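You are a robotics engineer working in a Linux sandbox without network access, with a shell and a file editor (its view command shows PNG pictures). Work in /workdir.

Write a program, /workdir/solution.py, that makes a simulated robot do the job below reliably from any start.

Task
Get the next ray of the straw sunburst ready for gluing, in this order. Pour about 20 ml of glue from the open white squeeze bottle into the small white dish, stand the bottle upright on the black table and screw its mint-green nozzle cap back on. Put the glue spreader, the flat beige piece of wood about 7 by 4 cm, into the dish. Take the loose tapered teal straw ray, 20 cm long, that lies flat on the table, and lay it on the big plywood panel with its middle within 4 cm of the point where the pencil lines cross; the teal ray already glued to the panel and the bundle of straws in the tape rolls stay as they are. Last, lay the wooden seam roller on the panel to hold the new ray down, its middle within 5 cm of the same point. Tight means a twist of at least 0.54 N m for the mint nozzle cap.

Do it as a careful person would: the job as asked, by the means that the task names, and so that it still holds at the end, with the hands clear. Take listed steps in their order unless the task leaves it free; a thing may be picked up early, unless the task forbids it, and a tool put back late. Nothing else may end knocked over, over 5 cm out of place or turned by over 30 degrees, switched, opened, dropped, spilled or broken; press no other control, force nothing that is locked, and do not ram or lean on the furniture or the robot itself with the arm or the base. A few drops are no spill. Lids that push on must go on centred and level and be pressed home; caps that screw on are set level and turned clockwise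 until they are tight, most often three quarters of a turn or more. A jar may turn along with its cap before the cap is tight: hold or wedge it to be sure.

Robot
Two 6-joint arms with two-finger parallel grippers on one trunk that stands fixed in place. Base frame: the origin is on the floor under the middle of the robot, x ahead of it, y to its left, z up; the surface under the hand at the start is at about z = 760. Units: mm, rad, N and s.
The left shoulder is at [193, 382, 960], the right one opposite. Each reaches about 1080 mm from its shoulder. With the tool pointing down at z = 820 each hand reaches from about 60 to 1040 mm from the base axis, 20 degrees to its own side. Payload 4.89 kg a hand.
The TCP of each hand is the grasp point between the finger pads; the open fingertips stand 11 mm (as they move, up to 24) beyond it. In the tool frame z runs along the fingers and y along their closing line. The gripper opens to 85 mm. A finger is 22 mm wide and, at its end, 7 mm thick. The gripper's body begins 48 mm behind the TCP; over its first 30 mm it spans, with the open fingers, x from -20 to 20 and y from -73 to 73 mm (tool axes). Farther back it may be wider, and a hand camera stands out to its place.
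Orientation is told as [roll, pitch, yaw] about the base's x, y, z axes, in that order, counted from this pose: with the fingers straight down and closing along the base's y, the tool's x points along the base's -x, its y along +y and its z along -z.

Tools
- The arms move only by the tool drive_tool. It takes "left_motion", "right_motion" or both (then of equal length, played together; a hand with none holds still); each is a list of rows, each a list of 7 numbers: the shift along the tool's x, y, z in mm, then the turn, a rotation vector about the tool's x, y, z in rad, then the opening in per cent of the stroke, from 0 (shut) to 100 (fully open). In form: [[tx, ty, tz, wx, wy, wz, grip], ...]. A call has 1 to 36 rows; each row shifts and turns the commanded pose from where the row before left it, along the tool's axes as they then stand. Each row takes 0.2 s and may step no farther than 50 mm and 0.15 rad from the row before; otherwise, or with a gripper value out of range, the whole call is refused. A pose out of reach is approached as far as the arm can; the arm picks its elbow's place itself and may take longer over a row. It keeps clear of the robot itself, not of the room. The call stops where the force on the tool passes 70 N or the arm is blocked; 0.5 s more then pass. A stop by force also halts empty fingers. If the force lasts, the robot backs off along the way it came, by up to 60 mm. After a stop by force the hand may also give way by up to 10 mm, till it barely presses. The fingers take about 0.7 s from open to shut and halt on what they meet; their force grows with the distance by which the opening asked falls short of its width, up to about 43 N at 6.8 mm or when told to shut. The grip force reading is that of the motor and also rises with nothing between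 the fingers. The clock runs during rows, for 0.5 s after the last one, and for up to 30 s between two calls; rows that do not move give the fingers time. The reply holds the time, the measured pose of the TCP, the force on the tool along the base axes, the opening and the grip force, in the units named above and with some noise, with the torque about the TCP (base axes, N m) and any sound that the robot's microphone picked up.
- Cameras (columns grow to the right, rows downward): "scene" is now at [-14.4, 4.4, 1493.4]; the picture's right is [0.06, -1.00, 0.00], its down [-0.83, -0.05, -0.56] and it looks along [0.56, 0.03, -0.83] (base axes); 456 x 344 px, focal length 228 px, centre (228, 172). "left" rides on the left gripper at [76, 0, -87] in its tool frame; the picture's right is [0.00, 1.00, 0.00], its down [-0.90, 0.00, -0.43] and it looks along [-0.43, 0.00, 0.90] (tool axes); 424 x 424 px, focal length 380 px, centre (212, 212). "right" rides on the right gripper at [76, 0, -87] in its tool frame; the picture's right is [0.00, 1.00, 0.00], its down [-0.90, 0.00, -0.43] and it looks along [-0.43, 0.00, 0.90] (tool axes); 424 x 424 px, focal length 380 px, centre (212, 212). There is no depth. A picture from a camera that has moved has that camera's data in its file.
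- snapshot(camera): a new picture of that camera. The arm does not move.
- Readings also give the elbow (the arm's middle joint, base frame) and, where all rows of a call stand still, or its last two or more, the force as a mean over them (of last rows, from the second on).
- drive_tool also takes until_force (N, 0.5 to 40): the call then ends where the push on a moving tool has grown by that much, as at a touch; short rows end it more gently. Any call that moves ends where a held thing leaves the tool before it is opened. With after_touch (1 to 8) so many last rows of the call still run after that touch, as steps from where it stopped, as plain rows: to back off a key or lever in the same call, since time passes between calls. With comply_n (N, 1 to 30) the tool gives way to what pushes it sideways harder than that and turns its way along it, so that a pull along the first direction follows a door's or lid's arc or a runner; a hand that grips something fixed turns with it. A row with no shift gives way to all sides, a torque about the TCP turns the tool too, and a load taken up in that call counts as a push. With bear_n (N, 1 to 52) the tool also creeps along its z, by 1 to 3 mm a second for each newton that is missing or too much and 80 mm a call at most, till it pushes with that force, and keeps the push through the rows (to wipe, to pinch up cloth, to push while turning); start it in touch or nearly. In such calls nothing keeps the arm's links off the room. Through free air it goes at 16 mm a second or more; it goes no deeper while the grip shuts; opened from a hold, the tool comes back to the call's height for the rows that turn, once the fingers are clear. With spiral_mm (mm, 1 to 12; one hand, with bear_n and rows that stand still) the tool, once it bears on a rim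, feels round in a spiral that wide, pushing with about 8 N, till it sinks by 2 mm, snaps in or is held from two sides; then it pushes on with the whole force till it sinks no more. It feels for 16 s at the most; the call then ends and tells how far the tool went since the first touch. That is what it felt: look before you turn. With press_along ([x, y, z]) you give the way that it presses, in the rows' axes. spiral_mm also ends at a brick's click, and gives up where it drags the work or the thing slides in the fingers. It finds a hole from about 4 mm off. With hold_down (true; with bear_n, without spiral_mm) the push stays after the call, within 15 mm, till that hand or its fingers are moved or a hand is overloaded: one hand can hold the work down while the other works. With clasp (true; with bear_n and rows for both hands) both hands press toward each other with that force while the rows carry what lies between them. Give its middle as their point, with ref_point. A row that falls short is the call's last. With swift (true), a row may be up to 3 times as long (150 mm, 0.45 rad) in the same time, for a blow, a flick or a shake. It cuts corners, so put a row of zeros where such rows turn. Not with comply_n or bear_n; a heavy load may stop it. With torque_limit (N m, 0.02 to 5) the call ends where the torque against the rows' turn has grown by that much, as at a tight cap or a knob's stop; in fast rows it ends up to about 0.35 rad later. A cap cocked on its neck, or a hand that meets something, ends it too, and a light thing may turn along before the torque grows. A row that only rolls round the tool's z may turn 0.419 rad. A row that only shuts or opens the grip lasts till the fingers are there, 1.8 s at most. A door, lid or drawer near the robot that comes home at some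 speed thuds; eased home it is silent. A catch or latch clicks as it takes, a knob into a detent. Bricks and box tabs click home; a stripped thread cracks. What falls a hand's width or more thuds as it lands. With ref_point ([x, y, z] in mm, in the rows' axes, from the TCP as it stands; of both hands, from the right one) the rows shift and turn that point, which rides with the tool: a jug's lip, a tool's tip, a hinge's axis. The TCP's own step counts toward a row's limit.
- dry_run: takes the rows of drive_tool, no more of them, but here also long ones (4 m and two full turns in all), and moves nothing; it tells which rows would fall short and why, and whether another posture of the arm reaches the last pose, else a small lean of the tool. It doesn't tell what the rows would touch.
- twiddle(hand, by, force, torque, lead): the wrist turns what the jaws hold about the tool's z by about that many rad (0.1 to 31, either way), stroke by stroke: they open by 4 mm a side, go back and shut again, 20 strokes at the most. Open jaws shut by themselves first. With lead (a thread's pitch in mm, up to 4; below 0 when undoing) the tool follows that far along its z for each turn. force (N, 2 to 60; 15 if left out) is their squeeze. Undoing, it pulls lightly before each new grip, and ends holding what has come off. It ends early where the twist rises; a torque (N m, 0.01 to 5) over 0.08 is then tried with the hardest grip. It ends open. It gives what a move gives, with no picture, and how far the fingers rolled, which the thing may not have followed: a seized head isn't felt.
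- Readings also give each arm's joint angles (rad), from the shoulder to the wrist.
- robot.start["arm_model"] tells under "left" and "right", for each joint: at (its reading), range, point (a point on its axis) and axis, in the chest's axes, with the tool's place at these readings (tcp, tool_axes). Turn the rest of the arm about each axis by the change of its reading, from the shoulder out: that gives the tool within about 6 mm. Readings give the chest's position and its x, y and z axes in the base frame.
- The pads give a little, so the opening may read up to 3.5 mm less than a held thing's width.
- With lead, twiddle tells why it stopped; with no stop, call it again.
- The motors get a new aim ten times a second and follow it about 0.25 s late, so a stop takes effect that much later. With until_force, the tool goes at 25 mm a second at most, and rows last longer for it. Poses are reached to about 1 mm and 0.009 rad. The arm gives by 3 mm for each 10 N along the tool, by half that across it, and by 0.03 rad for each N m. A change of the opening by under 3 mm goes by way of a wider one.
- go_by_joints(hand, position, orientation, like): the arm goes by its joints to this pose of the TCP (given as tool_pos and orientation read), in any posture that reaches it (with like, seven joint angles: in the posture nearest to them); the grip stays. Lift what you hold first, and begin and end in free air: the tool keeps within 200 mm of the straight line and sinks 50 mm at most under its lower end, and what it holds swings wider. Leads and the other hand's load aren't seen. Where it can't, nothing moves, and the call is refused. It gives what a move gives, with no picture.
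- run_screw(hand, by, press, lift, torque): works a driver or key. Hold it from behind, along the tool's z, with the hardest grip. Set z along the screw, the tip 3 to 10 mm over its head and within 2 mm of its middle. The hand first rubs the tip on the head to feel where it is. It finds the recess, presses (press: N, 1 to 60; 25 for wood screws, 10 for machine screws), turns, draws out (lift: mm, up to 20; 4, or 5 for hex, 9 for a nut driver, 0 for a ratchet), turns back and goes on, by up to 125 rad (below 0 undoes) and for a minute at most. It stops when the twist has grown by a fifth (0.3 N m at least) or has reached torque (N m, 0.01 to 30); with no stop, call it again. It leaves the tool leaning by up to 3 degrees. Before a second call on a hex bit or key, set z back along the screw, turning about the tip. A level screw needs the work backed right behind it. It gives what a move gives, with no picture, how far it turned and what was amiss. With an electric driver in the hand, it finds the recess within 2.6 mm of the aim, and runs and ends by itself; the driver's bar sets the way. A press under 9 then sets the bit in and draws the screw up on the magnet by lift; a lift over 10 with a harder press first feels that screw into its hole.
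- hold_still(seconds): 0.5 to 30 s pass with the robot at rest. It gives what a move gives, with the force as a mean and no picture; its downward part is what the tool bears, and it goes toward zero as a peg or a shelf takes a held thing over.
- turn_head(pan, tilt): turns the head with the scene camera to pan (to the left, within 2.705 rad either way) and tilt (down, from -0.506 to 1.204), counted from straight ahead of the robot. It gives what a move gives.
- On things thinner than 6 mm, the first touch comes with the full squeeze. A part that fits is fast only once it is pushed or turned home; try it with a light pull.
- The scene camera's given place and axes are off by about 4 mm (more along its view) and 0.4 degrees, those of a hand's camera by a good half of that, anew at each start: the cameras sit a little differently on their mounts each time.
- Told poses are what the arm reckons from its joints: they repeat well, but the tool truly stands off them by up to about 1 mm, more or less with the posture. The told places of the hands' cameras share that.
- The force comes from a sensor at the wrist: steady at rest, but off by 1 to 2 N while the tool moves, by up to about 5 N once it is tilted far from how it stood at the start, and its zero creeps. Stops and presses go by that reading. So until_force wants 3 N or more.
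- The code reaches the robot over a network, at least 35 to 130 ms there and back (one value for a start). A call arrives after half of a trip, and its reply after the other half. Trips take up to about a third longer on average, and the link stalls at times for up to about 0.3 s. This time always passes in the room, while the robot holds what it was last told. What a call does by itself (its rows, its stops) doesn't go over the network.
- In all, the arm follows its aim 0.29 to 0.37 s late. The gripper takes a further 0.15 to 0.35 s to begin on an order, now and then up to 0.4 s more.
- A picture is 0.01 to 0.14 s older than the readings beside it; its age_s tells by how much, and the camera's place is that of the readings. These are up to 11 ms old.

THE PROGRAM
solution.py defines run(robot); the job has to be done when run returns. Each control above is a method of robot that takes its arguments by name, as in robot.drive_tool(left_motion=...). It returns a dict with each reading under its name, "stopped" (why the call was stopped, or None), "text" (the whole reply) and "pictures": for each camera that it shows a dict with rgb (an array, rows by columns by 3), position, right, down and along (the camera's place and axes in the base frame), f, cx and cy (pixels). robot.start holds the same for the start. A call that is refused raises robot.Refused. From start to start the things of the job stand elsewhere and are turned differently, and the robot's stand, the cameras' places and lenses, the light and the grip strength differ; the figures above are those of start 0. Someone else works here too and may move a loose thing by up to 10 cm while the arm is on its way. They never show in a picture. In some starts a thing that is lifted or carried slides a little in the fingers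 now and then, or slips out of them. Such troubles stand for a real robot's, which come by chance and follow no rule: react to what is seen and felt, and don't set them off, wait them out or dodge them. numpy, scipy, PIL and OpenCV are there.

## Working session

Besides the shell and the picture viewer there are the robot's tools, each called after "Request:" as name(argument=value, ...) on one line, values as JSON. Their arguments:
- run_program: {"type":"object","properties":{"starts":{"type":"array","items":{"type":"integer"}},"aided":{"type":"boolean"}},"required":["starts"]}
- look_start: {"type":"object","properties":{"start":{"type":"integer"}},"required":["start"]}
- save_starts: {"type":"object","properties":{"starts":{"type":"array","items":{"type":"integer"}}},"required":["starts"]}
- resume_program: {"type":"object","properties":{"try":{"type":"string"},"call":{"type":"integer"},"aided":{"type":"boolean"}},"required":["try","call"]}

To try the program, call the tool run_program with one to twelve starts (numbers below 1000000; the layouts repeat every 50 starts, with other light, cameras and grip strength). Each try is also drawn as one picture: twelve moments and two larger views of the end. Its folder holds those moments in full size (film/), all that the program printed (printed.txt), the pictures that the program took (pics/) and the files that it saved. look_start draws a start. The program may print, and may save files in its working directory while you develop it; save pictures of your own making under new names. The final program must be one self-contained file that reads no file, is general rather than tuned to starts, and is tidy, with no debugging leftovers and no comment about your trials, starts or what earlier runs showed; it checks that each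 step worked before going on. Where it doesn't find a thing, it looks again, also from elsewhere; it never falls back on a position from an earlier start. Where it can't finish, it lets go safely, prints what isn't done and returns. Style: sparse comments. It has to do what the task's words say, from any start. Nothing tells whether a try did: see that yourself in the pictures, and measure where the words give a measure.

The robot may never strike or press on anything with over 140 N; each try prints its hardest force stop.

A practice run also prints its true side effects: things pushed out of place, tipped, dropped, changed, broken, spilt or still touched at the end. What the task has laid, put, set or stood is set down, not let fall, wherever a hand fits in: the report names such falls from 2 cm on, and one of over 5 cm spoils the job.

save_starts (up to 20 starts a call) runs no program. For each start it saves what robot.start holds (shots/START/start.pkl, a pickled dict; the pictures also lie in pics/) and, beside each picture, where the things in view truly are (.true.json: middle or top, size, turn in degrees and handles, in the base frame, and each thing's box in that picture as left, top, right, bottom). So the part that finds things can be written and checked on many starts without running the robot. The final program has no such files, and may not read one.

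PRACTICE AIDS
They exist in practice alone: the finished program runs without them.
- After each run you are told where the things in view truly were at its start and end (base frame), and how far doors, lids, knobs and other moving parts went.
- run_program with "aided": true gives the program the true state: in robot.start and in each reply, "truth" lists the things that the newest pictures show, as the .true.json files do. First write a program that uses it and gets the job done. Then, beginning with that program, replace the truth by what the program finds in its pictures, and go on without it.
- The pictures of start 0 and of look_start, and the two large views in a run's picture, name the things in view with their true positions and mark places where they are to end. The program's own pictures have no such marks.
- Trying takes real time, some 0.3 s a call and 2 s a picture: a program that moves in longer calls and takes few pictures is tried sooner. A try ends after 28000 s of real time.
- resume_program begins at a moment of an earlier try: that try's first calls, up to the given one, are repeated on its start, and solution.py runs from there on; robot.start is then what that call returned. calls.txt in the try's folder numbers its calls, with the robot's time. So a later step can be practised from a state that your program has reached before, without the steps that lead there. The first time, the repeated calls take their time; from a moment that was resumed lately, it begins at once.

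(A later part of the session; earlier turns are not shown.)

```bash
cd /workdir; cat src/b_see.py
```

```text
class View:
    """A hand camera's picture, sorted into colours against the black table."""

    def __init__(self, picture, opening):
        self.origin = np.array(picture['position'], float)
        self.axes = np.array([picture[k] for k in ('right', 'down', 'along')], float)
        self.f, self.middle = picture['f'], np.array([picture['cx'], picture['cy']])
        self.rgb = np.asarray(picture['rgb'], np.float32)
        self.grey = self.rgb.mean(2)
        self.seen = self.past_fingers(self.grey.shape, opening)
        r, g, b = np.moveaxis(cv2.GaussianBlur(self.rgb, (0, 0), 0.8), 2, 0)
        value, least = np.maximum(np.maximum(r, g), b), np.minimum(np.minimum(r, g), b)
        split = cv2.threshold(value[self.seen].astype(np.uint8), 0, 1, cv2.THRESH_OTSU)[0]
        table = np.percentile(value[self.seen & (value <= split)], 60)
        bright = value > min(1.5 * table + 75, 190)
        self.masks = {
            'thing': (value > 1.8 * table + 25) | (value - least > 0.4 * table + 14),
            'white': bright & (r < 1.25 * b) & (g < 1.12 * r) & (b < 1.2 * r),
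            'mint': (g > 1.05 * r + 6) & (b > 1.03 * r) & (g > 0.97 * b) & (g > table + 20),
            'teal': (b > 1.2 * r + 7) & (b > 0.97 * g) & (b > table + 10),
            'beige': bright & (r > 0.98 * b) & (r < 1.75 * b) & (r > 0.97 * g),
            'wood': (r > 1.3 * b + 12) & (r > 1.08 * g) & (r < 1.9 * g) & (r > table + 18),
        }
        self.masks['teal or beige'] = self.masks['teal'] | self.masks['beige']

    def past_fingers(self, shape, opening):
        seen = np.ones(shape, np.uint8)
        half, tip = opening / 2, fingertip(opening)
        outline = [(half - 1, tip + 1), (half + 9, tip + 1), (half + 32, -48), (half - 2, -48)]
        axes = np.array([[0, 1, 0], [-0.903, 0, -0.43], [-0.43, 0, 0.903]])
        for side in (-1, 1):
            d = (np.array([(x, side * y, z) for x in (-12, 12) for y, z in outline]) - CAMERA_AT) @ axes.T
            corners = self.middle + self.f * d[:, :2] / d[:, 2:]
            cv2.fillConvexPoly(seen, cv2.convexHull(corners.astype(np.int32)), 0)
        return seen > 0

    def sample(self, image, points, outside=0.0):
        d = (points - self.origin) @ self.axes.T
        uv = (self.middle - 0.5 + self.f * d[..., :2] / np.maximum(d[..., 2:], 1)).astype(np.float32)
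        return cv2.remap(image.astype(np.float32), uv[..., 0], uv[..., 1], cv2.INTER_LINEAR,
                         borderValue=outside)

    def surely(self, colour, points):
        return self.sample(self.masks[colour] & self.seen, points)

    def maybe(self, colour, points):
        return self.sample(self.masks[colour] | ~self.seen, points, 1.0)

    def aim(self):
        """Where the picture's middle meets the table."""
        return (self.origin + self.axes[2] * (TABLE - self.origin[2]) / self.axes[2, 2])[:2]


class Mosaic:
    """Several views taken together, for a flat thing too big for one."""

    def __init__(self, views):
        self.views = views

    def surely(self, colour, points):
        return np.max([view.surely(colour, points) for view in self.views], axis=0)

    def maybe(self, colour, points):
        return np.min([view.maybe(colour, points) for view in self.views], axis=0)


def plane(centre, half, step):
    """A function that gives a square grid of points at any height."""
    offsets = np.arange(-int(half / step), int(half / step) + 1) * step
    x, y = np.meshgrid(centre[0] + offsets, centre[1] + offsets, indexing='ij')
    return lambda z: np.dstack([x, y, np.full_like(x, z)])


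def box(u0, u1, half, taper=0.0):
    return lambda u, v: np.maximum(np.maximum(u0 - u, u - u1), abs(v) - half + taper * u)


def disc(radius):
    return lambda u, v: np.hypot(u, v) - radius


class Shape:
    """Outlines as signed distances: the colour is wanted inside each and not in a band round it."""

    def __init__(self, colour, height, parts, size, period, enough, step=3.0, band=(3, 9), foil=None):
        self.colour, self.z, self.parts, self.size = colour, TABLE + height, parts, size
        self.period, self.enough, self.step, self.band = period, enough, step, band
        self.foil = foil or colour

    def kernels(self, step, angle):
        grid = plane((0, 0), self.size + self.band[1], step)(0)
        distances = [part(grid @ heading(angle), grid @ heading(angle + np.pi / 2)) for part in self.parts]
        nearest = np.min(distances, axis=0)
        for d in distances:
            inner = np.clip(0.5 - d / step, 0, 1)
            outer = np.clip(0.5 + np.minimum(nearest - self.band[0], self.band[1] - d) / step, 0, 1)
            yield [(k / k.sum()).astype(np.float32) for k in (inner, outer)]

    def scores(self, view, grid, step, angles):
        inside, outside = view.surely(self.colour, grid(self.z)), view.maybe(self.foil, grid(self.z))
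        for angle in angles:
            yield np.min([cv2.filter2D(inside, -1, inner) - cv2.filter2D(outside, -1, outer)
                          for inner, outer in self.kernels(step, angle)], axis=0)

    def best(self, view, centre, half, step, angles):
        edge = int((self.size + self.band[1]) / step)
        grid = plane(centre, half + edge * step, step)
        found = (-np.inf, None, None)
        for angle, score in zip(angles, self.scores(view, grid, step, angles)):
            score = ndimage.gaussian_filter(score, 0.7)[edge:-edge, edge:-edge]
            if score.max() > found[0]:
                i, j = np.add(np.unravel_index(score.argmax(), score.shape), edge)
                found = (score.max(), grid(0)[i, j, :2], angle)
        return found

    def match(self, view, near=None, within=330):
        """(score, middle, heading) of the best match."""
        near = view.aim() if near is None else near
        pitch = 1.6 * self.step / self.size
        angles = np.arange(0, self.period, pitch) if self.period else [0.0]
        _, xy, angle = self.best(view, near, within, self.step, angles)
        angles = angle + pitch * np.linspace(-1, 1, 9) if self.period else [0.0]
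        return self.best(view, xy, 3 * self.step, self.step / 3, angles)


class Mouth(Shape):
    """The bottle's mouth: a thin white ring round a darker hole."""

    def scores(self, view, grid, step, angles):
        points, score = grid(self.z), 0
        white = view.grey * (view.seen & ~view.masks['mint'] & ~view.masks['wood'])
        for angle in np.linspace(0, 2 * np.pi, 20, endpoint=False):
            ring = view.sample(white, points + 16.1 * heading(angle))
            for radius, weight in ((12.5, 0.7), (20, 0.3)):
                beside = view.sample(view.grey, points + radius * heading(angle))
                score = score + weight * np.clip(4 * (ring - beside) / (ring + 40), -1, 1)
        yield score / 20


RAY_OUTLINE = [box(-100, 100, 2.6, 0.02)]
ROLLER_OUTLINE = [box(-72, 35, 12), box(49, 80, 19)]
SHAPES = {
    'bottle': Mouth('white', BOTTLE_HEIGHT, None, 1, 0, 0.58, 1.5),
    'dish': Shape('white', 24, [disc(DISH_RADIUS)], 47, 0, 0.72, 2.0),
    'cap': Shape('mint', 15, [disc(CAP_RADIUS)], 22, 0, 0.72, 2.0),
    'spreader': Shape('beige', 3, [box(-34, 34, 16)], 38, np.pi, 0.78),
    'roller': Shape('wood', 14, ROLLER_OUTLINE, 82, 2 * np.pi, 0.66, 4.0, (5, 11)),
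    'ray': Shape('teal', 0, RAY_OUTLINE, 101, 2 * np.pi, 0.5, foil='teal or beige'),
}
PANEL_OUTLINE = box(-201, 201, 125)
PANEL = Shape('beige', 9, [PANEL_OUTLINE], 237, np.pi, 0.5, 7.0, (5, 25))
LAID_RAY = Shape('teal', 9, RAY_OUTLINE, 101, 2 * np.pi, 0.45)


def distance_to(outline, middle, angle, points):
    offset = points[..., :2] - middle
    return outline(offset @ heading(angle)[:2], offset @ heading(angle + np.pi / 2)[:2])


def pencil_cross(view, middle, angle):
    """Where the two pencilled diagonals meet, near the panel's middle; None if they don't show."""
    along, aside = np.arange(-110, 110, 1.0), np.arange(-30, 30, 0.5)
    normals, offsets = [], []
    for diagonal in (angle + np.arctan2(125, 201), angle - np.arctan2(125, 201)):
        lines = []
        for a in diagonal + deg(np.arange(-4, 4.1, 0.5)):
            points = at(middle, PANEL_TOP) + along[:, None, None] * heading(a) \
                + aside[:, None] * heading(a + np.pi / 2)
            ridge = ndimage.gaussian_filter1d(view.sample(view.grey, points), 2, axis=1, order=2)
            ridge = np.clip(ridge, -0.4, 0.4) * (view.sample(view.seen, points) > 0.99)
            profile = ridge.mean(0)[8:-8]
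            lines.append((profile.max(), aside[8 + profile.argmax()], a))
        strength, offset, a = max(lines)
        if strength < 0.08:
            return None
        normals.append(heading(a + np.pi / 2)[:2])
        offsets.append(offset)
    return middle + np.linalg.solve(normals, offsets)


class Space:
    """Where tall things may stand: bulky columns that no picture has shown to be bare table."""
    STEP = 15.0

    def __init__(self):
        self.corner = np.array([350, -550, TABLE + 35])
        self.points = self.corner + self.STEP * np.moveaxis(np.indices((56, 112, 16)), 0, -1)
        self.free = np.zeros(self.points.shape[:3], bool)
        self.sighted = np.zeros_like(self.free)
        self.clearance = None

    def carve(self, view):
        things = ndimage.binary_fill_holes(ndimage.binary_dilation(view.masks['thing'], iterations=3))
        points = self.points.reshape(len(self.points), -1, 3)
        self.free |= view.sample(view.seen & ~things, points).reshape(self.free.shape) > 0.5
        self.sighted |= view.sample(view.seen, points).reshape(self.free.shape) > 0.5

    def update(self, panel, dish, bottle):
        solid = ~self.free & self.sighted[..., :1] & (distance_to(PANEL_OUTLINE, *panel, self.points) > 15)
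        solid &= norm(self.points[..., :2] - dish, axis=-1) > 60
        solid = np.logical_and.accumulate(solid, axis=2)
        solid = ndimage.binary_opening(solid, (norm(plane((0, 0), 2, 1)(0), axis=2) < 2.3)[..., None])
        solid |= (norm(self.points[..., :2] - bottle, axis=-1) < 38) & (self.points[..., 2] < TABLE + 195)
        self.clearance = ndimage.distance_transform_edt(~solid) * self.STEP

    def crowding(self, hand, p, R, load=()):
        """How deep the hand, its wrist and a load (balls in the base frame) come into tall things."""
        found = posture(hand, p, R)
        if found is None:
            return np.inf
        balls = [(p + R @ offset, radius) for offset, radius in HAND_BALLS]
        balls += [(point, 55) for point in found[1]] + list(load)
        cells = (np.array([point for point, _ in balls]) - self.corner) / self.STEP
        room = ndimage.map_coordinates(self.clearance, cells.T, order=1, mode='nearest')
        room += self.STEP * np.maximum(cells[:, 2] - self.free.shape[2], 0)
        return np.maximum([radius + 15 for _, radius in balls] - room, 0).sum()


HAND_BALLS = [((0, 0, 0), 25), ((0, 42, -55), 25), ((0, -42, -55), 25), (CAMERA_AT, 30),
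              ((-45, 0, -100), 28), ((0, 0, -120), 42), ((0, 0, -180), 42), ((0, 0, -242), 50)]
```

```bash
cd /workdir; cat src/c_hand.py src/d_job.py
```

```text
class Link:
    """The robot and its newest readings."""

    def __init__(self, robot):
        self.robot, self.readings = robot, robot.start

    def call(self, control, **arguments):
        try:
            reply = getattr(self.robot, control)(**arguments)
        except self.robot.Refused as refusal:
            raise Trouble(f'{control} was refused: {refusal}')
        if 'left_tool_pos' in reply:
            self.readings = reply
        return reply

    def wait(self, seconds):
        return self.call('hold_still', seconds=seconds)


class Hand:
    def __init__(self, link, name):
        self.link, self.name = link, name
        self.asked = STROKE

    def read(self, what):
        return np.array(self.link.readings[f'{self.name}_{what}'], float)

    def pose(self):
        return self.read('tool_pos'), Rotation.from_euler('xyz', self.read('orientation')).as_matrix() @ FINGERS_DOWN

    def opening(self):
        return float(self.read('opening'))

    def drive(self, steps, **options):
        """Plays rows of six numbers; returns why the call was stopped, or None."""
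        rows = [[*map(float, step), 100 * self.asked / STROKE] for step in steps]
        for first in range(0, len(rows), 36):
            reply = self.link.call('drive_tool', **{f'{self.name}_motion': rows[first:first + 36]}, **options)
            if reply['stopped']:
                return reply['stopped']
        return None

    def steps(self, way, step, angle):
        p, R = self.pose()
        steps = []
        for goal, facing in way:
            spin = Rotation.from_matrix(R.T @ facing).as_rotvec()
            count = max(1, int(np.ceil(max(norm(goal - p) / step, norm(spin) / angle))))
            for _ in range(count):
                steps.append([*R.T @ (goal - p) / count, *spin / count])
                R = R @ Rotation.from_rotvec(spin / count).as_matrix()
            p = goal
        return steps

    def go(self, *way, step=40.0, angle=0.12):
        """Straight moves through the poses."""
        stopped = self.drive(self.steps(way, step, angle))
        if stopped or norm(self.pose()[0] - way[-1][0]) > 12:
            raise Trouble(f'the {self.name} hand did not get through: {stopped or "out of reach"}')

    def shift(self, by, step=30.0):
        p, R = self.pose()
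        self.go((p + by, R), step=step)

    def feel(self, by, force=4.0, step=4.0):
        """Moves on until a touch; tells whether there was one."""
        p, R = self.pose()
        return bool(self.drive(self.steps([(p + by, R)], step, 0.1), until_force=force))

    def travel(self, p, R):
        """A move by the joints, through free air."""
        if margin(self.name, (p, R)) < 0:
            raise Trouble(f'the {self.name} hand cannot reach {p.round()}')
        start, end = np.delete(self.read('joint angles'), 2), posture(self.name, p, R)[0]
        count = int(max(np.max(abs(end - start) * [18, 18, 14, 9, 9, 8]), 1))
        way = [pose_at(self.name, start + (end - start) * k / count) for k in range(1, count)]
        self.go(*way, (p, R), step=48, angle=0.145)

    def rise(self, z):
        """Goes up to the height z, drawing in toward the shoulder where the reach runs out."""
        p, R = self.pose()
        if p[2] < z - 5:
            inward = heading(bearing(shoulder(self.name) - p))
            self.go((next((goal for goal in (at(p, z) + d * inward for d in range(0, 300, 15))
                           if margin(self.name, (goal, R)) > 0.1), at(p, z)), R))

    def grip(self, width):
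        self.asked = width
        self.drive([np.zeros(6)])
        return self.opening()

    def look(self):
        return View(self.link.call('snapshot', camera=self.name)['pictures'][self.name], self.opening())


CRUISE = TABLE + 330
HOVER = 120.0
REST = {'left': np.array([380.0, 600.0, TABLE + 380]), 'right': np.array([350.0, -480.0, TABLE + 380])}
SURVEY = [('right', (480, 30)), ('right', (480, -260)), ('left', (480, 230)), ('left', (480, 640))]
SEARCH = [(x, y) for x in (560, 850) for y in (-300, -50, 200, 450, 700, 900)]


class Hold:
    """How a flat thing is pinched: where along it, how high, and the openings before and after."""

    def __init__(self, along, height, opening, widths, length):
        self.along, self.height, self.opening = along, height, opening
        self.widths, self.length = widths, length


HOLDS = {
    'spreader': Hold(0, 2, 48, (27, 36), 30),
    'ray': Hold(-25, 0, 22, (-1, 7), 100),
    'roller': Hold(-8, 13, 42, (17, 29), 75),
}


class Job:
    def __init__(self, robot):
        self.link = Link(robot)
        self.hands = {name: Hand(self.link, name) for name in ('left', 'right')}
        self.left, self.right = self.hands.values()
        self.space = Space()
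        self.places = {}
        self.panel = None

    # Looking

    def rest(self, hand):
        if norm(hand.pose()[0] - REST[hand.name]) > 20:
            hand.rise(CRUISE)
            hand.travel(REST[hand.name], tool(0))

    def take_turn(self, name):
        """The named hand, with the other one out of its way."""
        self.rest(self.right if name == 'left' else self.left)
        return self.hands[name]

    def look_at(self, hand, xy, height, swing=0.0):
        """A view from above, leaning outward where the place is far."""
        out = bearing(xy - shoulder(hand.name)[:2])
        for lean in deg([0, 10, 20, 30, 40]):
            R = tool(out, lean) @ turn('z', swing)
            p = at(xy, TABLE) - height / np.cos(lean) * R[:, 2] + 0.15 * height * R[:, 0]
            if margin(hand.name, (p, R)) > 0.2:
                break
        if norm((hand.pose()[0] - p)[:2]) > 80:
            hand.rise(min(CRUISE, p[2]))
        hand.asked = STROKE
        hand.travel(p, R)
        view = hand.look()
        self.space.carve(view)
        return view

    def spot(self, name, view, near=None, within=330):
        score, xy, angle = SHAPES[name].match(view, near, within)
        if score < SHAPES[name].enough:
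            return False
        self.places[name] = xy, angle
        return True

    def survey(self):
        views = []
        for name, xy in SURVEY:
            self.hands[name].travel(at(xy, TABLE + 410), tool(0))
            views.append(self.hands[name].look())
            self.space.carve(views[-1])
        for name, shape in SHAPES.items():
            score, xy, angle = max((shape.match(view) for view in views), key=lambda found: found[0])
            if score >= shape.enough:
                self.places[name] = xy, angle
        for xy in [None] + SEARCH:
            if xy is not None:
                views.append(self.look_at(self.nearer_hand(xy), np.array(xy), 380))
            score, middle, angle = PANEL.match(Mosaic(views), (750, 250), 400)
            if score >= PANEL.enough:
                self.panel = middle, angle
                return
        raise Trouble('the panel was not found')

    def nearer_hand(self, xy):
        return self.take_turn('left' if xy[1] > -150 or norm(xy - shoulder('left')[:2]) < 900 else 'right')

    def find(self, name):
        """Looks for a thing where it was last seen, then round that place, then all over the table."""
        spots = [(np.array(xy, float), 0.0) for xy in SEARCH]
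        if name in self.places:
            last = self.places[name][0]
            spots.sort(key=lambda spot: norm(spot[0] - last))
            spots = [(last, 0.0), (last, 1.2), (last, -1.2)] + spots
        for xy, swing in spots:
            if self.spot(name, self.look_at(self.nearer_hand(xy), xy, CRUISE - TABLE, swing), xy, 220):
                return self.places[name]
        raise Trouble(f'the {name} was not found')

    def free_spots(self, views, grid, room):
        """The grid's points that the views show with that much bare table round them, and their room."""
        taken = ndimage.binary_opening(Mosaic(views).maybe('thing', grid) > 0.5, np.ones((2, 2)))
        clear = ndimage.distance_transform_edt(~np.pad(taken, 1, constant_values=True))[1:-1, 1:-1]
        clear *= norm(grid[1, 0] - grid[0, 0])
        return grid[clear >= room][:, :2], clear[clear >= room]

    # Flat things

    def pinch_pose(self, name, xy, angle, flip, lean, roll):
        hold = HOLDS[name]
        R = tool(angle + flip, lean, roll)
        point = at(xy, TABLE + hold.height) + hold.along * heading(angle)
        z = TABLE + tip_depth(R, hold.opening)
        return point + R[:, 2] * (z - point[2]) / R[2, 2], R

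    def pinch_cost(self, hand, p, R):
        room = margin(hand, (p, R), (p + 45 * UP, R), (p - HOVER * R[:, 2], R))
        if room < 0.12:
            return np.inf
        return self.space.crowding(hand, p, R) + 100 * max(0.4 - room, 0)

    def plan_pinch(self, name, goals):
        """The hand, its tilt and the goal that leave most room and tilt least."""
        plans = []
        for hand, flip, lean, roll in itertools.product(
                self.hands, (0, np.pi), deg([0, 12, -12, 24, -24, 36, -36]), deg([0, 7, -7, 14, -14])):
            tilt = flip, lean, roll
            cost = self.pinch_cost(hand, *self.pinch_pose(name, *self.places[name], *tilt))
            cost += 60 * abs(lean) + 250 * abs(roll) + 15 * (hand == 'right')
            if np.isfinite(cost) and cost < min([plan[0] for plan in plans], default=np.inf):
                for goal in goals:
                    plans.append((cost + self.pinch_cost(hand, *self.pinch_pose(name, *goal, *tilt)), hand, tilt, goal))
        cost, *plan = min(plans, key=lambda plan: plan[0], default=(np.inf,))
        if not np.isfinite(cost):
            raise Trouble(f'no hand can bring the {name} to its place')
        return plan

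    def pick_up(self, name, goals):
        """Pinches a flat thing from above; returns the hand, its tilt and the goal."""
        hold = HOLDS[name]
        self.find(name)
        for _ in range(5):
            self.space.update(self.panel, self.places['bottle'][0])
            hand, tilt, goal = self.plan_pinch(name, goals)
            hand = self.take_turn(hand)
            xy, angle = self.places[name]
            p, R = self.pinch_pose(name, xy, angle, *tilt)
            hand.asked = STROKE
            if norm(hand.pose()[0] - p) > HOVER + 40 or abs(np.trace(hand.pose()[1].T @ R) - 3) > 0.1:
                hand.rise(CRUISE - 60)
                hand.travel(next(above for above in (p - d * R[:, 2] for d in (260, 220, 180, 150, HOVER))
                                 if margin(hand.name, (above, R)) > 0.05), R)
            hand.go((p - HOVER * R[:, 2], R))
            if not self.spot(name, hand.look(), xy, 60):
                self.find(name)
                continue
            now, facing = self.places[name]
            turned = wrap(2 * (facing - angle)) / 2 if name == 'spreader' else wrap(facing - angle)
            if norm(now - xy) > 15 or abs(turned) > deg(10):
                continue
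            p, R = self.pinch_pose(name, now, angle + turned, *tilt)
            hand.asked = hold.opening
            hand.go((p + 45 * UP, R))
            hand.feel(-60 * UP)
            if abs(hand.pose()[0][2] - p[2]) < 3.5:
                hand.shift((0.3 + max(tip_depth(R, hold.widths[0]) - tip_depth(R, hold.opening), 0)) * UP)
                if name == 'ray':
                    for width in (15, 10, 6.5, 3):
                        hand.grip(width)
                if hold.widths[0] < hand.grip(0) < hold.widths[1]:
                    return hand, tilt, goal
                hand.grip(hold.opening)
            hand.go((p + 45 * UP, R), (p - HOVER * R[:, 2], R))
            self.find(name)
        raise Trouble(f'the {name} could not be picked up')

    def carry(self, hand, name, p1, R1):
        """Takes the held thing to a pose, low and level, by the way with most room."""
        p0, R0 = hand.pose()
        swing = bearing((R1 @ R0.T)[:, 0])
        across = heading(bearing(p1 - p0) + np.pi / 2)
        ways = []
        for spin, aside, lift in itertools.product((swing, swing - np.copysign(2 * np.pi, swing)),
                                                   (0, 60, -60, 120, -120, 180, -180), (0, 70, 240)):
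            shares = np.linspace(0, 1, 13)[1:]
            way = [(p0 + t * (p1 - p0) + aside * np.sin(np.pi * t) * across + lift * min(1, 6 * t, 6 - 6 * t) * UP,
                    turn('z', t * spin) @ R0) for t in shares]
            if margin(hand.name, *way) < 0.05:
                continue
            rolls = [posture(hand.name, *pose)[0][5] for pose in [(p0, R0)] + way]
            if np.abs(np.diff(rolls)).max() > 2:
                continue
            cost = 0.2 * abs(aside) + 0.6 * lift
            for p, R in way:
                ends = HOLDS[name].length * heading(bearing(R[:, 1]) + np.pi / 2)
                cost += self.space.crowding(hand.name, p, R, [(p + k * ends - 15 * UP, 15) for k in (-1, -0.5, 0.5, 1)])
            ways.append((cost, way))
        if not ways:
            raise Trouble(f'there is no way for the {name}')
        hand.go(*min(ways, key=lambda way: way[0])[1], step=28, angle=0.13)

    def move(self, name, goals, surface, touch=True):
        """Picks a flat thing up and lays it at one of the goals; returns that goal."""
        hand, tilt, goal = self.pick_up(name, goals)
        p, R = self.pinch_pose(name, *goal, *tilt)
        try:
            hand.go((at(hand.pose()[0], p[2] + 42), hand.pose()[1]), step=12)
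            self.carry(hand, name, p + 42 * UP, R)
            if touch:
                hand.feel(-50 * UP, force=3.5)
            else:
                hand.go((p + (surface - TABLE + 3) * UP, R), step=8)
        except Trouble as trouble:
            print(f'{name}: {trouble}')
            hand.feel(-60 * UP)
            goal = None
        self.places[name] = hand.pose()[0][:2], 0.0
        hand.grip(HOLDS[name].opening - 4)
        hand.shift(45 * UP, step=15)
        hand.shift(-(HOVER - 45) * hand.pose()[1][:, 2])
        return goal

    def place_spreader(self):
        for _ in range(4):
            dish = self.find('dish')[0]
            self.move('spreader', [(dish, angle) for angle in deg(np.arange(0, 360, 30))], TABLE + 20, touch=False)
            self.look_at(self.left, dish, 150)
            return

    def clear_ray(self):
        """Lays the roller aside if it lies on the loose ray or too near for the fingers."""
        for _ in range(4):
            ray, roller = self.find('ray'), self.find('roller')
            line = ray[0] + np.linspace(-100, 100, 21)[:, None] * heading(ray[1])[:2]
            if min(distance_to(part, *roller, line).min() for part in ROLLER_OUTLINE) > 32:
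                return
            views = [self.look_at(self.left, roller[0] + (d, 0), CRUISE - TABLE) for d in (0, 170)]
            grid = plane(roller[0], 330, 3.0)(TABLE)
            spots, room = self.free_spots(views, grid, 20)
            print('spots', len(spots))
            goals = self.parking(views, grid, ray)
            self.move('roller', goals, TABLE)
        raise Trouble('the roller could not be moved off the ray')

    def parking(self, views, grid, ray):
        """Places on bare table, beyond the ray's wide end from the table's edge, where the roller fits."""
        taken = ndimage.binary_opening(Mosaic(views).maybe('thing', grid) > 0.5, np.ones((2, 2)))
        clear = 3.0 * ndimage.distance_transform_edt(~taken)
        front = (ray[0] + np.outer((-100, 100), heading(ray[1])[:2]))[:, 0].min()
        goals = []
        for xy, angle in itertools.product(grid[::5, ::5, :2].reshape(-1, 2), deg(np.arange(0, 180, 22.5))):
            line = xy + np.linspace(-72, 72, 7)[:, None] * heading(angle)[:2]
            if line[:, 0].min() > front + 20 and distance_to(RAY_OUTLINE[0], *ray, line).min() > 70:
                room = ndimage.map_coordinates(clear, ((line - grid[0, 0, :2]) / 3.0).T, order=1).min()
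                if room > 30:
                    goals.append((min(room, 50) - 0.08 * norm(xy - self.panel[0]), xy, angle))
        goals.sort(key=lambda goal: -goal[0])
        return [(xy, angle + flip) for _, xy, angle in goals[:12] for flip in (0, np.pi)]

    def lay_ray(self):
        self.clear_ray()
        view = self.look_at(self.take_turn('left'), self.panel[0], 200)
        cross = pencil_cross(view, *self.panel)
        print('cross', cross, self.panel)
        self.cross = self.panel[0] if cross is None else cross
        grid = plane(self.cross, 100, 2.0)(PANEL_TOP)
        glued = grid[view.surely('teal', grid) > 0.5][:, :2].mean(0)
        away = heading(self.panel[1] + np.pi / 2)[:2]
        away *= np.sign(away @ (self.cross - glued))
        goals = [(self.cross + 14 * away + 10 * heading(a)[:2], a) for a in (self.panel[1], self.panel[1] + np.pi)]
        goal = self.move('ray', goals, PANEL_TOP)
        view = self.look_at(self.left, self.cross, 220)
        score, xy, angle = LAID_RAY.match(view, goal[0], 30)
        print('laid', goal, score, xy, angle)
        self.laid = xy, angle

    def lay_roller(self):
        xy, angle = self.laid
        along = heading(angle)[:2]
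        middle = xy + ((self.cross - xy) @ along) * along
        goal = self.move('roller', [(middle, angle), (middle, angle + np.pi)], PANEL_TOP)
        view = self.look_at(self.left, self.cross, 220)
```

```bash
cd /workdir; cat dev.py; echo ------; cat t3.py; echo ------; cat t1.py; echo -----; cat which.py; echo ----; cat tools.py
```

```text
_NAMES={'bottle':'white glue bottle','dish':'white glue dish','cap':'mint nozzle cap','spreader':'veneer glue spreader','roller':'wooden seam roller','ray':'cut teal ray'}
np.set_printoptions(suppress=True,precision=2,linewidth=200)
_call=Link.call
def _logged(self,control,**a):
    r=_call(self,control,**a);self.n=getattr(self,'n',0)+1
    if r.get('stopped') and 'as much as was asked' not in r['stopped']: print('   [%d] STOP %s'%(self.n,r['stopped'][:150]))
    for k in r:
        if ('sound' in k or 'heard' in k) and r[k]: print('   [%d] %s %s'%(self.n,k,r[k]))
    if 'truth' in r:
        seen=self.__dict__.setdefault('T',{})
        for t in r['truth']:
            for k,n in _NAMES.items():
                if t['name']==n:
                    c=np.array(t['centre'])
                    if k in seen and norm(c-seen[k]['centre'])>2.5: print('   [%d] truth %s'%(self.n,k),c,t.get('yaw'),t.get('tilt'),t.get('lies_open',''))
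                    seen[k]=t
    return r
Link.call=_logged
_match=Shape.match
def _m(self,view,*a):
    r=_match(self,view,*a)
    if a: print('   match',[k for k,s in SHAPES.items() if s is self],'%.2f'%r[0],r[1],'%.0f'%np.degrees(r[2]))
    return r
Shape.match=_m
def _trace(cls,name):
    f=getattr(cls,name)
    def g(self,*a,**k):
        r=f(self,*a,**k);l=self.link
        print('  [%d t%.0f] %s.%s'%(l.n,l.readings['time'],getattr(self,'name',''),name),[x for x in a if isinstance(x,(str,int,float))],'->',r,*((self.pose()[0],self.opening()) if cls is Hand else ()))
        return r
    setattr(cls,name,g)
for _n in('grip','feel'):_trace(Hand,_n)
for _n in('plan_pinch',):_trace(Job,_n)
------
def flat_pose(G,a,roll,skew=deg(20)):
    R=tool(a,skew,-roll);return G-17*R[:,2],R
def run(robot):
    j=Job(robot);h=j.right;j.rest(j.left)
    def cor():
        r=robot.snapshot(camera='right');t=[t for t in r['truth'] if t['name']=='cut teal ray']
        if t: print('  corners',t[0]['own_corners'],t[0]['centre']);return np.array(t[0]['own_corners'])
    T0={t['name']:t for t in robot.start['truth']};edge=T0['black work table']['top'][0]-290
    c=np.array(T0['cut teal ray']['own_corners'])
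    W=(c[1]+c[2])/2;T=(c[0]+c[3])/2;a=bearing(T-W);G=W+75*heading(a);R=tool(a)
    h.asked=0;h.travel(G+150*UP,R);h.go((G+40*UP,R));h.feel(-30*UP)
    d=W[0]-edge+48
    print(h.drive(h.steps([(h.pose()[0]-d*heading(a),R)],6,.1),bear_n=4),h.pose()[0],h.read('wrist_force'))
    h.asked=0;h.shift(20*UP);h.asked=85;h.shift(100*UP);c=cor()
    W=(c[1]+c[2])/2;T=(c[0]+c[3])/2;a=bearing(T-W);G=at(W+16*heading(a),760)
    p,R=flat_pose(G,a,deg(90));print(posture('right',p,R)[0])
    h.asked=30;h.travel(p-70*R[:,2]+120*UP,R);h.go((p-70*R[:,2],R));cor()
    h.go((p,R),step=12);cor()
    h.grip(0);cor()
    h.shift(35*UP,step=8);cor()
    way=[flat_pose(G+(45*UP)+np.array([0,0,0.]),a,deg(r)) for r in (90,75,60,45,25)]
    h.go(*way,angle=.08);cor()
    goal=at(T0['pencilled plywood panel']['centre'],769)+14*heading(deg(-45))-70*heading(deg(45))
    h.go(flat_pose(goal+40*UP,deg(45),deg(25)),step=20,angle=.08);cor()
    h.feel(-50*UP,3.5);cor();h.grip(14);cor()
    h.shift(-50*h.pose()[1][:,2],step=10);h.asked=85;h.shift(60*UP);cor()
    j.look_at(h,goal[:2]+50,130);cor()
------
def run(robot):
    j=Job(robot);j.survey();print(j.places,j.panel)
    j.place_spreader();j.lay_ray();j.lay_roller();j.rest(j.left)
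-----

_W={'(301, 775, 1123)': 0, '(362, 536, 1117)': 1, '(422, 588, 1040)': 2, '(474, 497, 1059)': 3, '(554, 526, 1069)': 4, '(376, 527, 1136)': 5, '(458, 484, 1061)': 6, '(410, 558, 1058)': 7, '(332, 511, 1095)': 8, '(517, 558, 1091)': 9, '(446, 476, 1145)': 10, '(374, 484, 1051)': 11, '(426, 487, 1060)': 12, '(150, 782, 1093)': 13, '(533, 571, 1081)': 14, '(416, 494, 1047)': 15, '(477, 419, 1076)': 16, '(348, 499, 1044)': 17, '(380, 578, 1075)': 18, '(470, 532, 1108)': 19, '(292, 766, 1045)': 20, '(541, 506, 1117)': 21, '(450, 386, 1039)': 22, '(416, 495, 1068)': 23, '(593, 508, 1132)': 24, '(504, 438, 1146)': 25, '(586, 507, 1066)': 26, '(148, 792, 1116)': 27, '(357, 542, 1145)': 28, '(422, 490, 1060)': 29, '(400, 446, 1107)': 30, '(542, 573, 1079)': 31, '(454, 454, 1122)': 32, '(477, 528, 1046)': 33, '(492, 530, 1088)': 34, '(450, 544, 1081)': 35, '(485, 535, 1050)': 36, '(460, 500, 1146)': 37, '(534, 567, 1102)': 38, '(539, 463, 1041)': 39, '(522, 510, 1055)': 40, '(451, 473, 1146)': 41, '(459, 502, 1129)': 42, '(460, 513, 1147)': 43, '(410, 500, 1065)': 44, '(484, 641, 1053)': 45, '(443, 498, 1039)': 46, '(455, 474, 1104)': 47, '(434, 494, 1130)': 48, '(516, 589, 1102)': 49}
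def which(robot):
    p=np.array(robot.start["left_tool_pos"]);return min(_W.items(),key=lambda kv:norm(np.array(eval(kv[0]))-p))[1]
----
import pickle,json,numpy as np,cv2
from PIL import Image
def load(s): return pickle.load(open(f'shots/{s}/start.pkl','rb'))
def truth(s):
    return {t['name']:t for t in json.load(open(f'shots/{s}/pics/000_scene.true.json'))['things']}
def sheet(ims,cols,path,scale=1):
    ims=[cv2.resize(np.ascontiguousarray(i),None,fx=scale,fy=scale,interpolation=cv2.INTER_CUBIC) if scale!=1 else i for i in ims]
    h=max(i.shape[0] for i in ims);w=max(i.shape[1] for i in ims)
    rows=(len(ims)+cols-1)//cols
    o=np.zeros((rows*h,cols*w,3),np.uint8)
    for k,i in enumerate(ims):
        if i.ndim==2:i=np.dstack([i]*3)
        o[k//cols*h:k//cols*h+i.shape[0],k%cols*w:k%cols*w+i.shape[1]]=i
    Image.fromarray(o).save(path)
import glob,os
def rp(run,name):
    f=glob.glob(f'runs/{run}*/pics/{name}*.png')[0]
    d=json.load(open(f[:-4]+'.json'));d={k:(np.array(v,float) if isinstance(v,list) else v) for k,v in d.items()}
    d['rgb']=np.array(Image.open(f).convert('RGB'));return d
def pics(run,cam=''):
    return [os.path.basename(f)[:-4] for f in sorted(glob.glob(f'runs/{run}*/pics/*{cam}.png'))]
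def proj(p,X):
    d=np.asarray(X,float)-p['position'];z=d@p['along']
    return np.stack([p['cx']+p['f']*(d@p['right'])/z,p['cy']+p['f']*(d@p['down'])/z],-1)
def unproj(p,u,v,z):
    d=p['along']+np.multiply.outer((np.asarray(u)-p['cx'])/p['f'],p['right'])+np.multiply.outer((np.asarray(v)-p['cy'])/p['f'],p['down'])
    return p['position']+d*((z-p['position'][2])/d[...,2])[...,None]
def rect(p,c,z,half,res):
    g=np.arange(-half,half,res)+res/2
    X,Y=np.meshgrid(c[0]-g,c[1]-g,indexing='ij')
    uv=proj(p,np.stack([X,Y,0*X+z],-1)).astype(np.float32)-.5
    return cv2.remap(p['rgb'],uv[...,0],uv[...,1],cv2.INTER_CUBIC)
def stretch(im,lo=120):
    return np.clip((im.astype(float)-lo)*255/(255-lo),0,255).astype(np.uint8)
```

```bash
cd /workdir; cat base.py | head -120; echo ------; cat pour0.py; echo ------; cat e3.py; echo -----; cat level_proto.py
```

```text
import numpy as np
import cv2
from scipy.spatial.transform import Rotation as Rot

DOWN = np.diag([-1.0, 1.0, -1.0])
Z = np.array([0.0, 0.0, 1.0])
def V(*a): return np.array(a, float)
def unit(v): return np.asarray(v, float) / np.linalg.norm(v)
def turn(axis, a): return Rot.from_rotvec(unit(axis) * a).as_matrix()
def rotvec(R): return Rot.from_matrix(R).as_rotvec()
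def rpy_of(R): return Rot.from_matrix(R @ DOWN).as_euler('xyz')
def tool(yaw, lean=0.0):
    """lean>0 swings the fingers from straight down toward the heading yaw; camera on the rear/under side"""
    return turn(Z, yaw) @ turn([0, 1, 0], -lean) @ DOWN

class Bot:
    def __init__(s, robot):
        s.r = robot; s.last = robot.start
        s.grip = {h: min(100., s.last[h + '_opening'] / .85) for h in ('left', 'right')}
    def pose(s, h):
        return V(*s.last[h + '_tool_pos']), Rot.from_euler('xyz', s.last[h + '_orientation']).as_matrix() @ DOWN
    def call(s, name, **k):
        r = getattr(s.r, name)(**k)
        if 'left_tool_pos' in r: s.last = r
        if r.get('stopped'): print('STOP', name, r['stopped'])
        return r
    def rows(s, h, way, step=40., ang=.12, grip=None):
        p, R = s.pose(h); out = []
        if grip is not None: s.grip[h] = grip
        for p1, R1 in way:
            p1 = V(*p1); R1 = R if R1 is None else R1
            w = rotvec(R.T @ R1)
            n = max(1, int(np.ceil(max(np.linalg.norm(p1 - p) / step, np.linalg.norm(w) / ang))))
            d = (p1 - p) / n; dR = Rot.from_rotvec(w / n).as_matrix()
            for i in range(n):
                out.append([*map(float, R.T @ d), *map(float, w / n), float(s.grip[h])]); R = R @ dR
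            p = p1
        return out
    def go(s, h, way, step=40., ang=.12, grip=None, **k):
        rows = s.rows(h, way, step, ang, grip)
        for i in range(0, len(rows), 36):
            r = s.call('drive_tool', **{h + '_motion': rows[i:i + 36]}, **k)
            if r['stopped']: break
        return r
    def set_grip(s, h, g, n=1):
        s.grip[h] = g
        return s.call('drive_tool', **{h + '_motion': [[0, 0, 0, 0, 0, 0, float(g)]] * n})
    def snap(s, c):
        return s.call('snapshot', camera=c)['pictures'][c]
    def show(s, h, tag=''):
        l = s.last
        print(tag, 't', l['time'], *[l[h + '_' + k] for k in ('tool_pos', 'orientation', 'wrist_force', 'torque', 'opening', 'grip_force')])
def cam_pose(target, dist, yaw, lean):
    R = tool(yaw, lean)
    al = R @ V(-.43, 0, .903)
    return V(*target) - dist * al - R @ V(76, 0, -87), R
def side(yaw, al): return tool(yaw, np.pi / 2 - al) @ turn(Z, np.pi)
def joints(b, h): return np.delete(V(*b.last[h + '_joint angles']), 2)
def jway(h, q0, q1):
    n = int(np.abs(q1 - q0).max() / .08) + 1
    return [fk(h, q0 + (q1 - q0) * k / n) for k in range(1, n + 1)]
def jgo(b, h, p, R, **k):
    q0 = joints(b, h); q1 = ik(h, V(*p), R)[0]
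    w = jway(h, q0, q1); w[-1] = (V(*p), R)
    return b.go(h, w, step=48, ang=.145, **k)
def look_pose(h, target, d, dist):
    d = unit(d); best = None
    x0 = unit(np.cross(d, Z)) if abs(d[2]) < .99 else V(0, 1, 0)
    for roll in np.radians(np.arange(0, 360, 15)):
        y = turn(d, roll) @ x0; dn = np.cross(d, y)
        R = np.c_[-.903 * dn - .43 * d, y, -.43 * dn + .903 * d]
        R = Rot.from_matrix(R).as_matrix()
        p = V(*target) - dist * d - R @ V(76, 0, -87)
        r = ik(h, p, R)
        if r is None: continue
        q = r[0]; m = min((q - LO).min(), (HI - q).min(), q[4] - .1, .6) - .05 * abs(q[5])
        if best is None or m > best[0]: best = (m, p, R, q, r[1])
    return best
def tr(r, name):
    return [t for t in r['truth'] if t['name'] == name]
------
AL = np.radians(25); GH = 40
def pour_pose(L, psi, th):
    Rb = turn(Z, psi) @ turn([0, 1, 0], th)
    return V(*L) + Rb @ V(-17, 0, GH - 146), Rb @ side(0, AL)
PROF = np.array([(0,28),(10,31.5),(20,34),(35,35.5),(45,35),(55,33),(70,29.5),(90,25.3),(110,21.7),(128,18.5),(132,17.3),(146,17.3)])
def lip_h(th):
    drop = (146 - PROF[:, 0]) * np.cos(th) + (PROF[:, 1] - 17) * np.sin(th)
    return max(drop.max(), 0) + 27 + 15
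def tt(b, cam, *names):
    r = b.r.snapshot(camera=cam)
    for n in names:
        print('   ', n, [{k: v for k, v in x.items() if k not in ('name', 'box', 'size', 'corners')} for x in tr(r, n)])
    return r
------
AL = np.radians(25); GH = 40
def pour_pose(L, psi, th):
    Rb = turn(Z, psi) @ turn([0, 1, 0], th)
    return V(*L) + Rb @ V(-17, 0, GH - 146), Rb @ side(0, AL)
PROF = np.array([(0,28),(10,31.5),(20,34),(35,35.5),(45,35),(55,33),(70,29.5),(90,25.3),(110,21.7),(128,18.5),(132,17.3),(146,17.3)])
def lip_h(th):
    drop = (146 - PROF[:, 0]) * np.cos(th) + (PROF[:, 1] - 17) * np.sin(th)
    return max(drop.max(), 0) + 27 + 15
def run(robot):
    b = Bot(robot)
    T = {t['name']: t for t in robot.start['truth']}
    B = V(*T['white glue bottle']['centre'][:2], 760 + GH); D = V(*T['white glue dish']['centre'][:2], 760)
    yaw = np.radians(-42); R = side(yaw, AL); hd = V(np.cos(yaw), np.sin(yaw), 0)
    jgo(b, 'left', B - 90 * hd + V(0, 0, 150), R); b.show('left')
    b.go('left', [(B - 90 * hd + V(0, 0, 10), R)], step=25); b.show('left'); b.snap('left')
    b.go('left', [(B, R)], step=15); b.show('left'); b.snap('left')
    r = b.call('hold_still', seconds=1.5); print(r['left_mean force'])
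    b.set_grip('left', 0, 2); b.show('left'); b.snap('left')
    b.go('left', [(B + V(0, 0, 40), R)], step=10); b.show('left')
    r = b.call('hold_still', seconds=1.5); print(r['left_mean force']); b.snap('left')
    m, p, Rr, q, _ = look_pose('right', D + V(0, 0, 35), V(.26, .97, -.8), 350)
    jgo(b, 'right', p + V(-20, -40, 60), Rr); b.go('right', [(p, Rr)]); b.show('right'); b.snap('right')
    psi = np.radians(-25)
    def L(th): return D + V(0, 0, lip_h(np.radians(th))) - 8 * V(np.cos(psi), np.sin(psi), 0)
    b.go('left', [pour_pose(L(t), psi, np.radians(t)) for t in (0, 10, 20, 30, 40)], step=15, ang=.06); b.show('left')
    for t in range(44, 93, 4):
        b.go('left', [pour_pose(L(t), psi, np.radians(t))], step=15, ang=.04)
        r = b.call('hold_still', seconds=1.5)
        r2 = b.r.snapshot(camera='right')
        print(t, r['time'], r['left_mean force'], r['left_torque'], r['left_opening'], [{k: v for k, v in x.items() if k not in ('name', 'box', 'size')} for x in tr(r2, 'white glue bottle') + tr(r2, 'white glue dish')[:t > 88]])
    b.go('left', [pour_pose(L(t), psi, np.radians(t)) for t in (80, 60, 40, 20, 0)], step=25, ang=.1); b.show('left'); b.snap('right')
-----
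from tools import *
from scipy.ndimage import map_coordinates,gaussian_filter1d
from scipy.optimize import least_squares
def samp(p,X):
    uv=proj(p,X);g=p['rgb'].astype(float).mean(2)
    return map_coordinates(g,[uv[...,1]-.5,uv[...,0]-.5],order=1,mode='nearest')
def edge(p,c,z,r0,r1,ph,sign):
    r=np.arange(r0,r1,.1)
    X=np.stack([c[0]+np.outer(np.cos(ph),r),c[1]+np.outer(np.sin(ph),r),np.full((len(ph),len(r)),z)],-1)
    g=gaussian_filter1d(gaussian_filter1d(samp(p,X),4,axis=1,order=1),1,axis=0)*sign
    k=g.argmax(1);return X[np.arange(len(ph)),k],g.max(1),r[k]
def circ(P):
    f=lambda a:np.hypot(P[:,0]-a[0],P[:,1]-a[1])-a[2]
    return least_squares(f,[720,650,45],loss='soft_l1',f_scale=.3).x
ph=np.radians(np.arange(0,360,3))
p=rp('007','019');c=circ(edge(p,(717,652),786.5,42,53,ph,-1)[0]);print(c)
zs=np.arange(764,790,.1);phs=np.radians(np.arange(-10,170,1.))
ims=[]
for run,n in [('007',n) for n in ('019','059','063')]+[('008',n) for n in pics('008','right')]:
    p=rp(run,n);r=36.5+(zs-771.5)*.5
    X=np.stack([c[0]+np.outer(r,np.cos(phs)),c[1]+np.outer(r,np.sin(phs)),zs[:,None]+0*phs],-1)
    g=samp(p,X);ims.append(stretch(g[::-1,::-1],110).repeat(1,1))
    o=[]
    for a,b in((25,45),(45,65),(90,110),(110,130)):
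        m=g[:,a+10:b+10].mean(1);d=-gaussian_filter1d(m,4,order=1);d[zs>783]=0;k=d.argmax();o.append('%.1f(%2.0f)'%(zs[k],d[k]*10))
    print(run,n,*o)
sheet(ims,8,'tmp/a.png',1.3)
```

```bash
cd /workdir; cat e5.py; echo ------; cat e6.py; echo; ls runs
```

```text
def tt(b, cam, *names):
    r = b.r.snapshot(camera=cam)
    for n in names:
        print('   ', n, [{k: v for k, v in x.items() if k not in ('name', 'box', 'size', 'corners')} for x in tr(r, n)])
    return r
def run(robot):
    b = Bot(robot)
    B = V(491, 637, 800); S = V(515, 75, 800); C = V(510, 470, 760)
    yaw = np.radians(-42); R = side(yaw, AL); hd = V(np.cos(yaw), np.sin(yaw), 0)
    b.go('right', [((400, -250, 1050), tool(0))])
    jgo(b, 'left', B - 90 * hd + V(0, 0, 150), R)
    b.go('left', [(B - 90 * hd + V(0, 0, 10), R)], step=30)
    b.go('left', [(B, R)], step=15)
    b.set_grip('left', 0, 1)
    yaw = np.radians(-90); R2 = side(yaw, AL); hd = V(np.cos(yaw), np.sin(yaw), 0)
    b.go('left', [(B + V(0, 0, 100), R), (S + V(0, 0, 100), R2), (S + V(0, 0, 8), R2)], step=25); b.show('left')
    b.go('left', [(S - V(0, 0, 6), R2)], step=2, until_force=4); b.show('left')
    b.set_grip('left', 100, 1); b.show('left')
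    b.go('left', [(S - 70 * hd + V(0, 0, 10), R2), (S - 100 * hd + V(0, 0, 200), R2)], step=25)
    r = tt(b, 'left', 'white glue bottle')
    S[:2] = tr(r, 'white glue bottle')[0]['centre'][:2]
    jgo(b, 'left', S + V(0, 0, 190), tool(0)); b.snap('left')
    yaw = np.radians(35); R = tool(yaw, np.radians(55)); hd = V(np.cos(yaw), np.sin(yaw), 0); G = S - 6 * R[:, 2]
    b.go('left', [(C + V(0, 0, 250), tool(0))])
    jgo(b, 'right', G - 80 * hd + V(0, 0, 100), R); b.show('right')
    b.go('right', [(G - 80 * hd, R)], step=25); b.snap('right')
    b.go('right', [(G, R)], step=15); b.show('right')
    b.set_grip('right', 0, 1); b.show('right')
    b.go('left', [(S + V(0, 0, 210), tool(0)), (S + V(0, 0, 170), tool(0))]); r = tt(b, 'left', 'white glue bottle')
    S[:2] = tr(r, 'white glue bottle')[0]['centre'][:2]
    b.go('left', [(S + V(0, 0, 210), tool(0)), (C + V(0, 0, 250), tool(0)), (C + V(0, 0, 90), tool(0))], grip=75); b.snap('left')
    b.go('left', [(C + V(0, 0, 26), tool(0))], step=15); b.snap('left')
    b.set_grip('left', 0, 1); b.show('left'); b.snap('left')
    b.go('left', [(C + V(0, 0, 230), tool(0)), (S + V(0, 0, 190), tool(np.radians(100))), (S + V(0, 0, 145), tool(np.radians(100)))], step=30); b.show('left')
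    tt(b, 'left', 'white glue bottle', 'mint nozzle cap'); b.snap('scene')
    r = b.go('left', [(S + V(0, 0, 110), tool(np.radians(100)))], step=2, until_force=5); b.show('left'); b.show('right'); print(b.last['left_joint angles'])
    tt(b, 'left', 'white glue bottle', 'mint nozzle cap')
    for i in range(10):
        r = b.call('drive_tool', left_motion=[[0, 0, 0, 0, 0, .1, 0]] * 4, bear_n=6, torque_limit=.5); b.show('left'); print('      ', r['right_torque'], r['text'].split('time:')[0], [k for k in r if 'sound' in k or 'heard' in k])
        tt(b, 'left', 'white glue bottle', 'mint nozzle cap')
        if r['stopped']: break
------

def run(robot):
    b = Bot(robot); b.grip['left'] = 0; b.grip['right'] = 0
    def screw(n, a):
        for i in range(n):
            r = b.call('drive_tool', left_motion=[[0, 0, 0, 0, 0, a, 0]] * 3, bear_n=5, torque_limit=.3); b.show('left'); print('      ', r['right_torque'], r['text'].split('time:')[0])
            if r['stopped']: return True
    if not screw(3, .1):
        b.set_grip('left', 65); b.show('left')
        b.call('drive_tool', left_motion=[[0, 0, 0, 0, 0, -.4, 65]] * 12); b.show('left')
        tt(b, 'left', 'mint nozzle cap')
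        b.set_grip('left', 0); b.show('left')
        screw(14, .1)
    tt(b, 'left', 'white glue bottle', 'mint nozzle cap')
    for i in range(12):
        r = b.call('drive_tool', left_motion=[[0, 0, 0, 0, 0, .02, 0]] * 2); b.show('left'); print('      ', r['right_torque'], r['text'].split('time:')[0])
        if i % 3 == 2: tt(b, 'left', 'white glue bottle', 'mint nozzle cap')

004_start0
005_start0
006_start0
007_start0
008_start0
009_start0
010_start0
011_start0
012_start0
012_start1
012_start3
012_start4
012_start6
012_start7
013_start0
```

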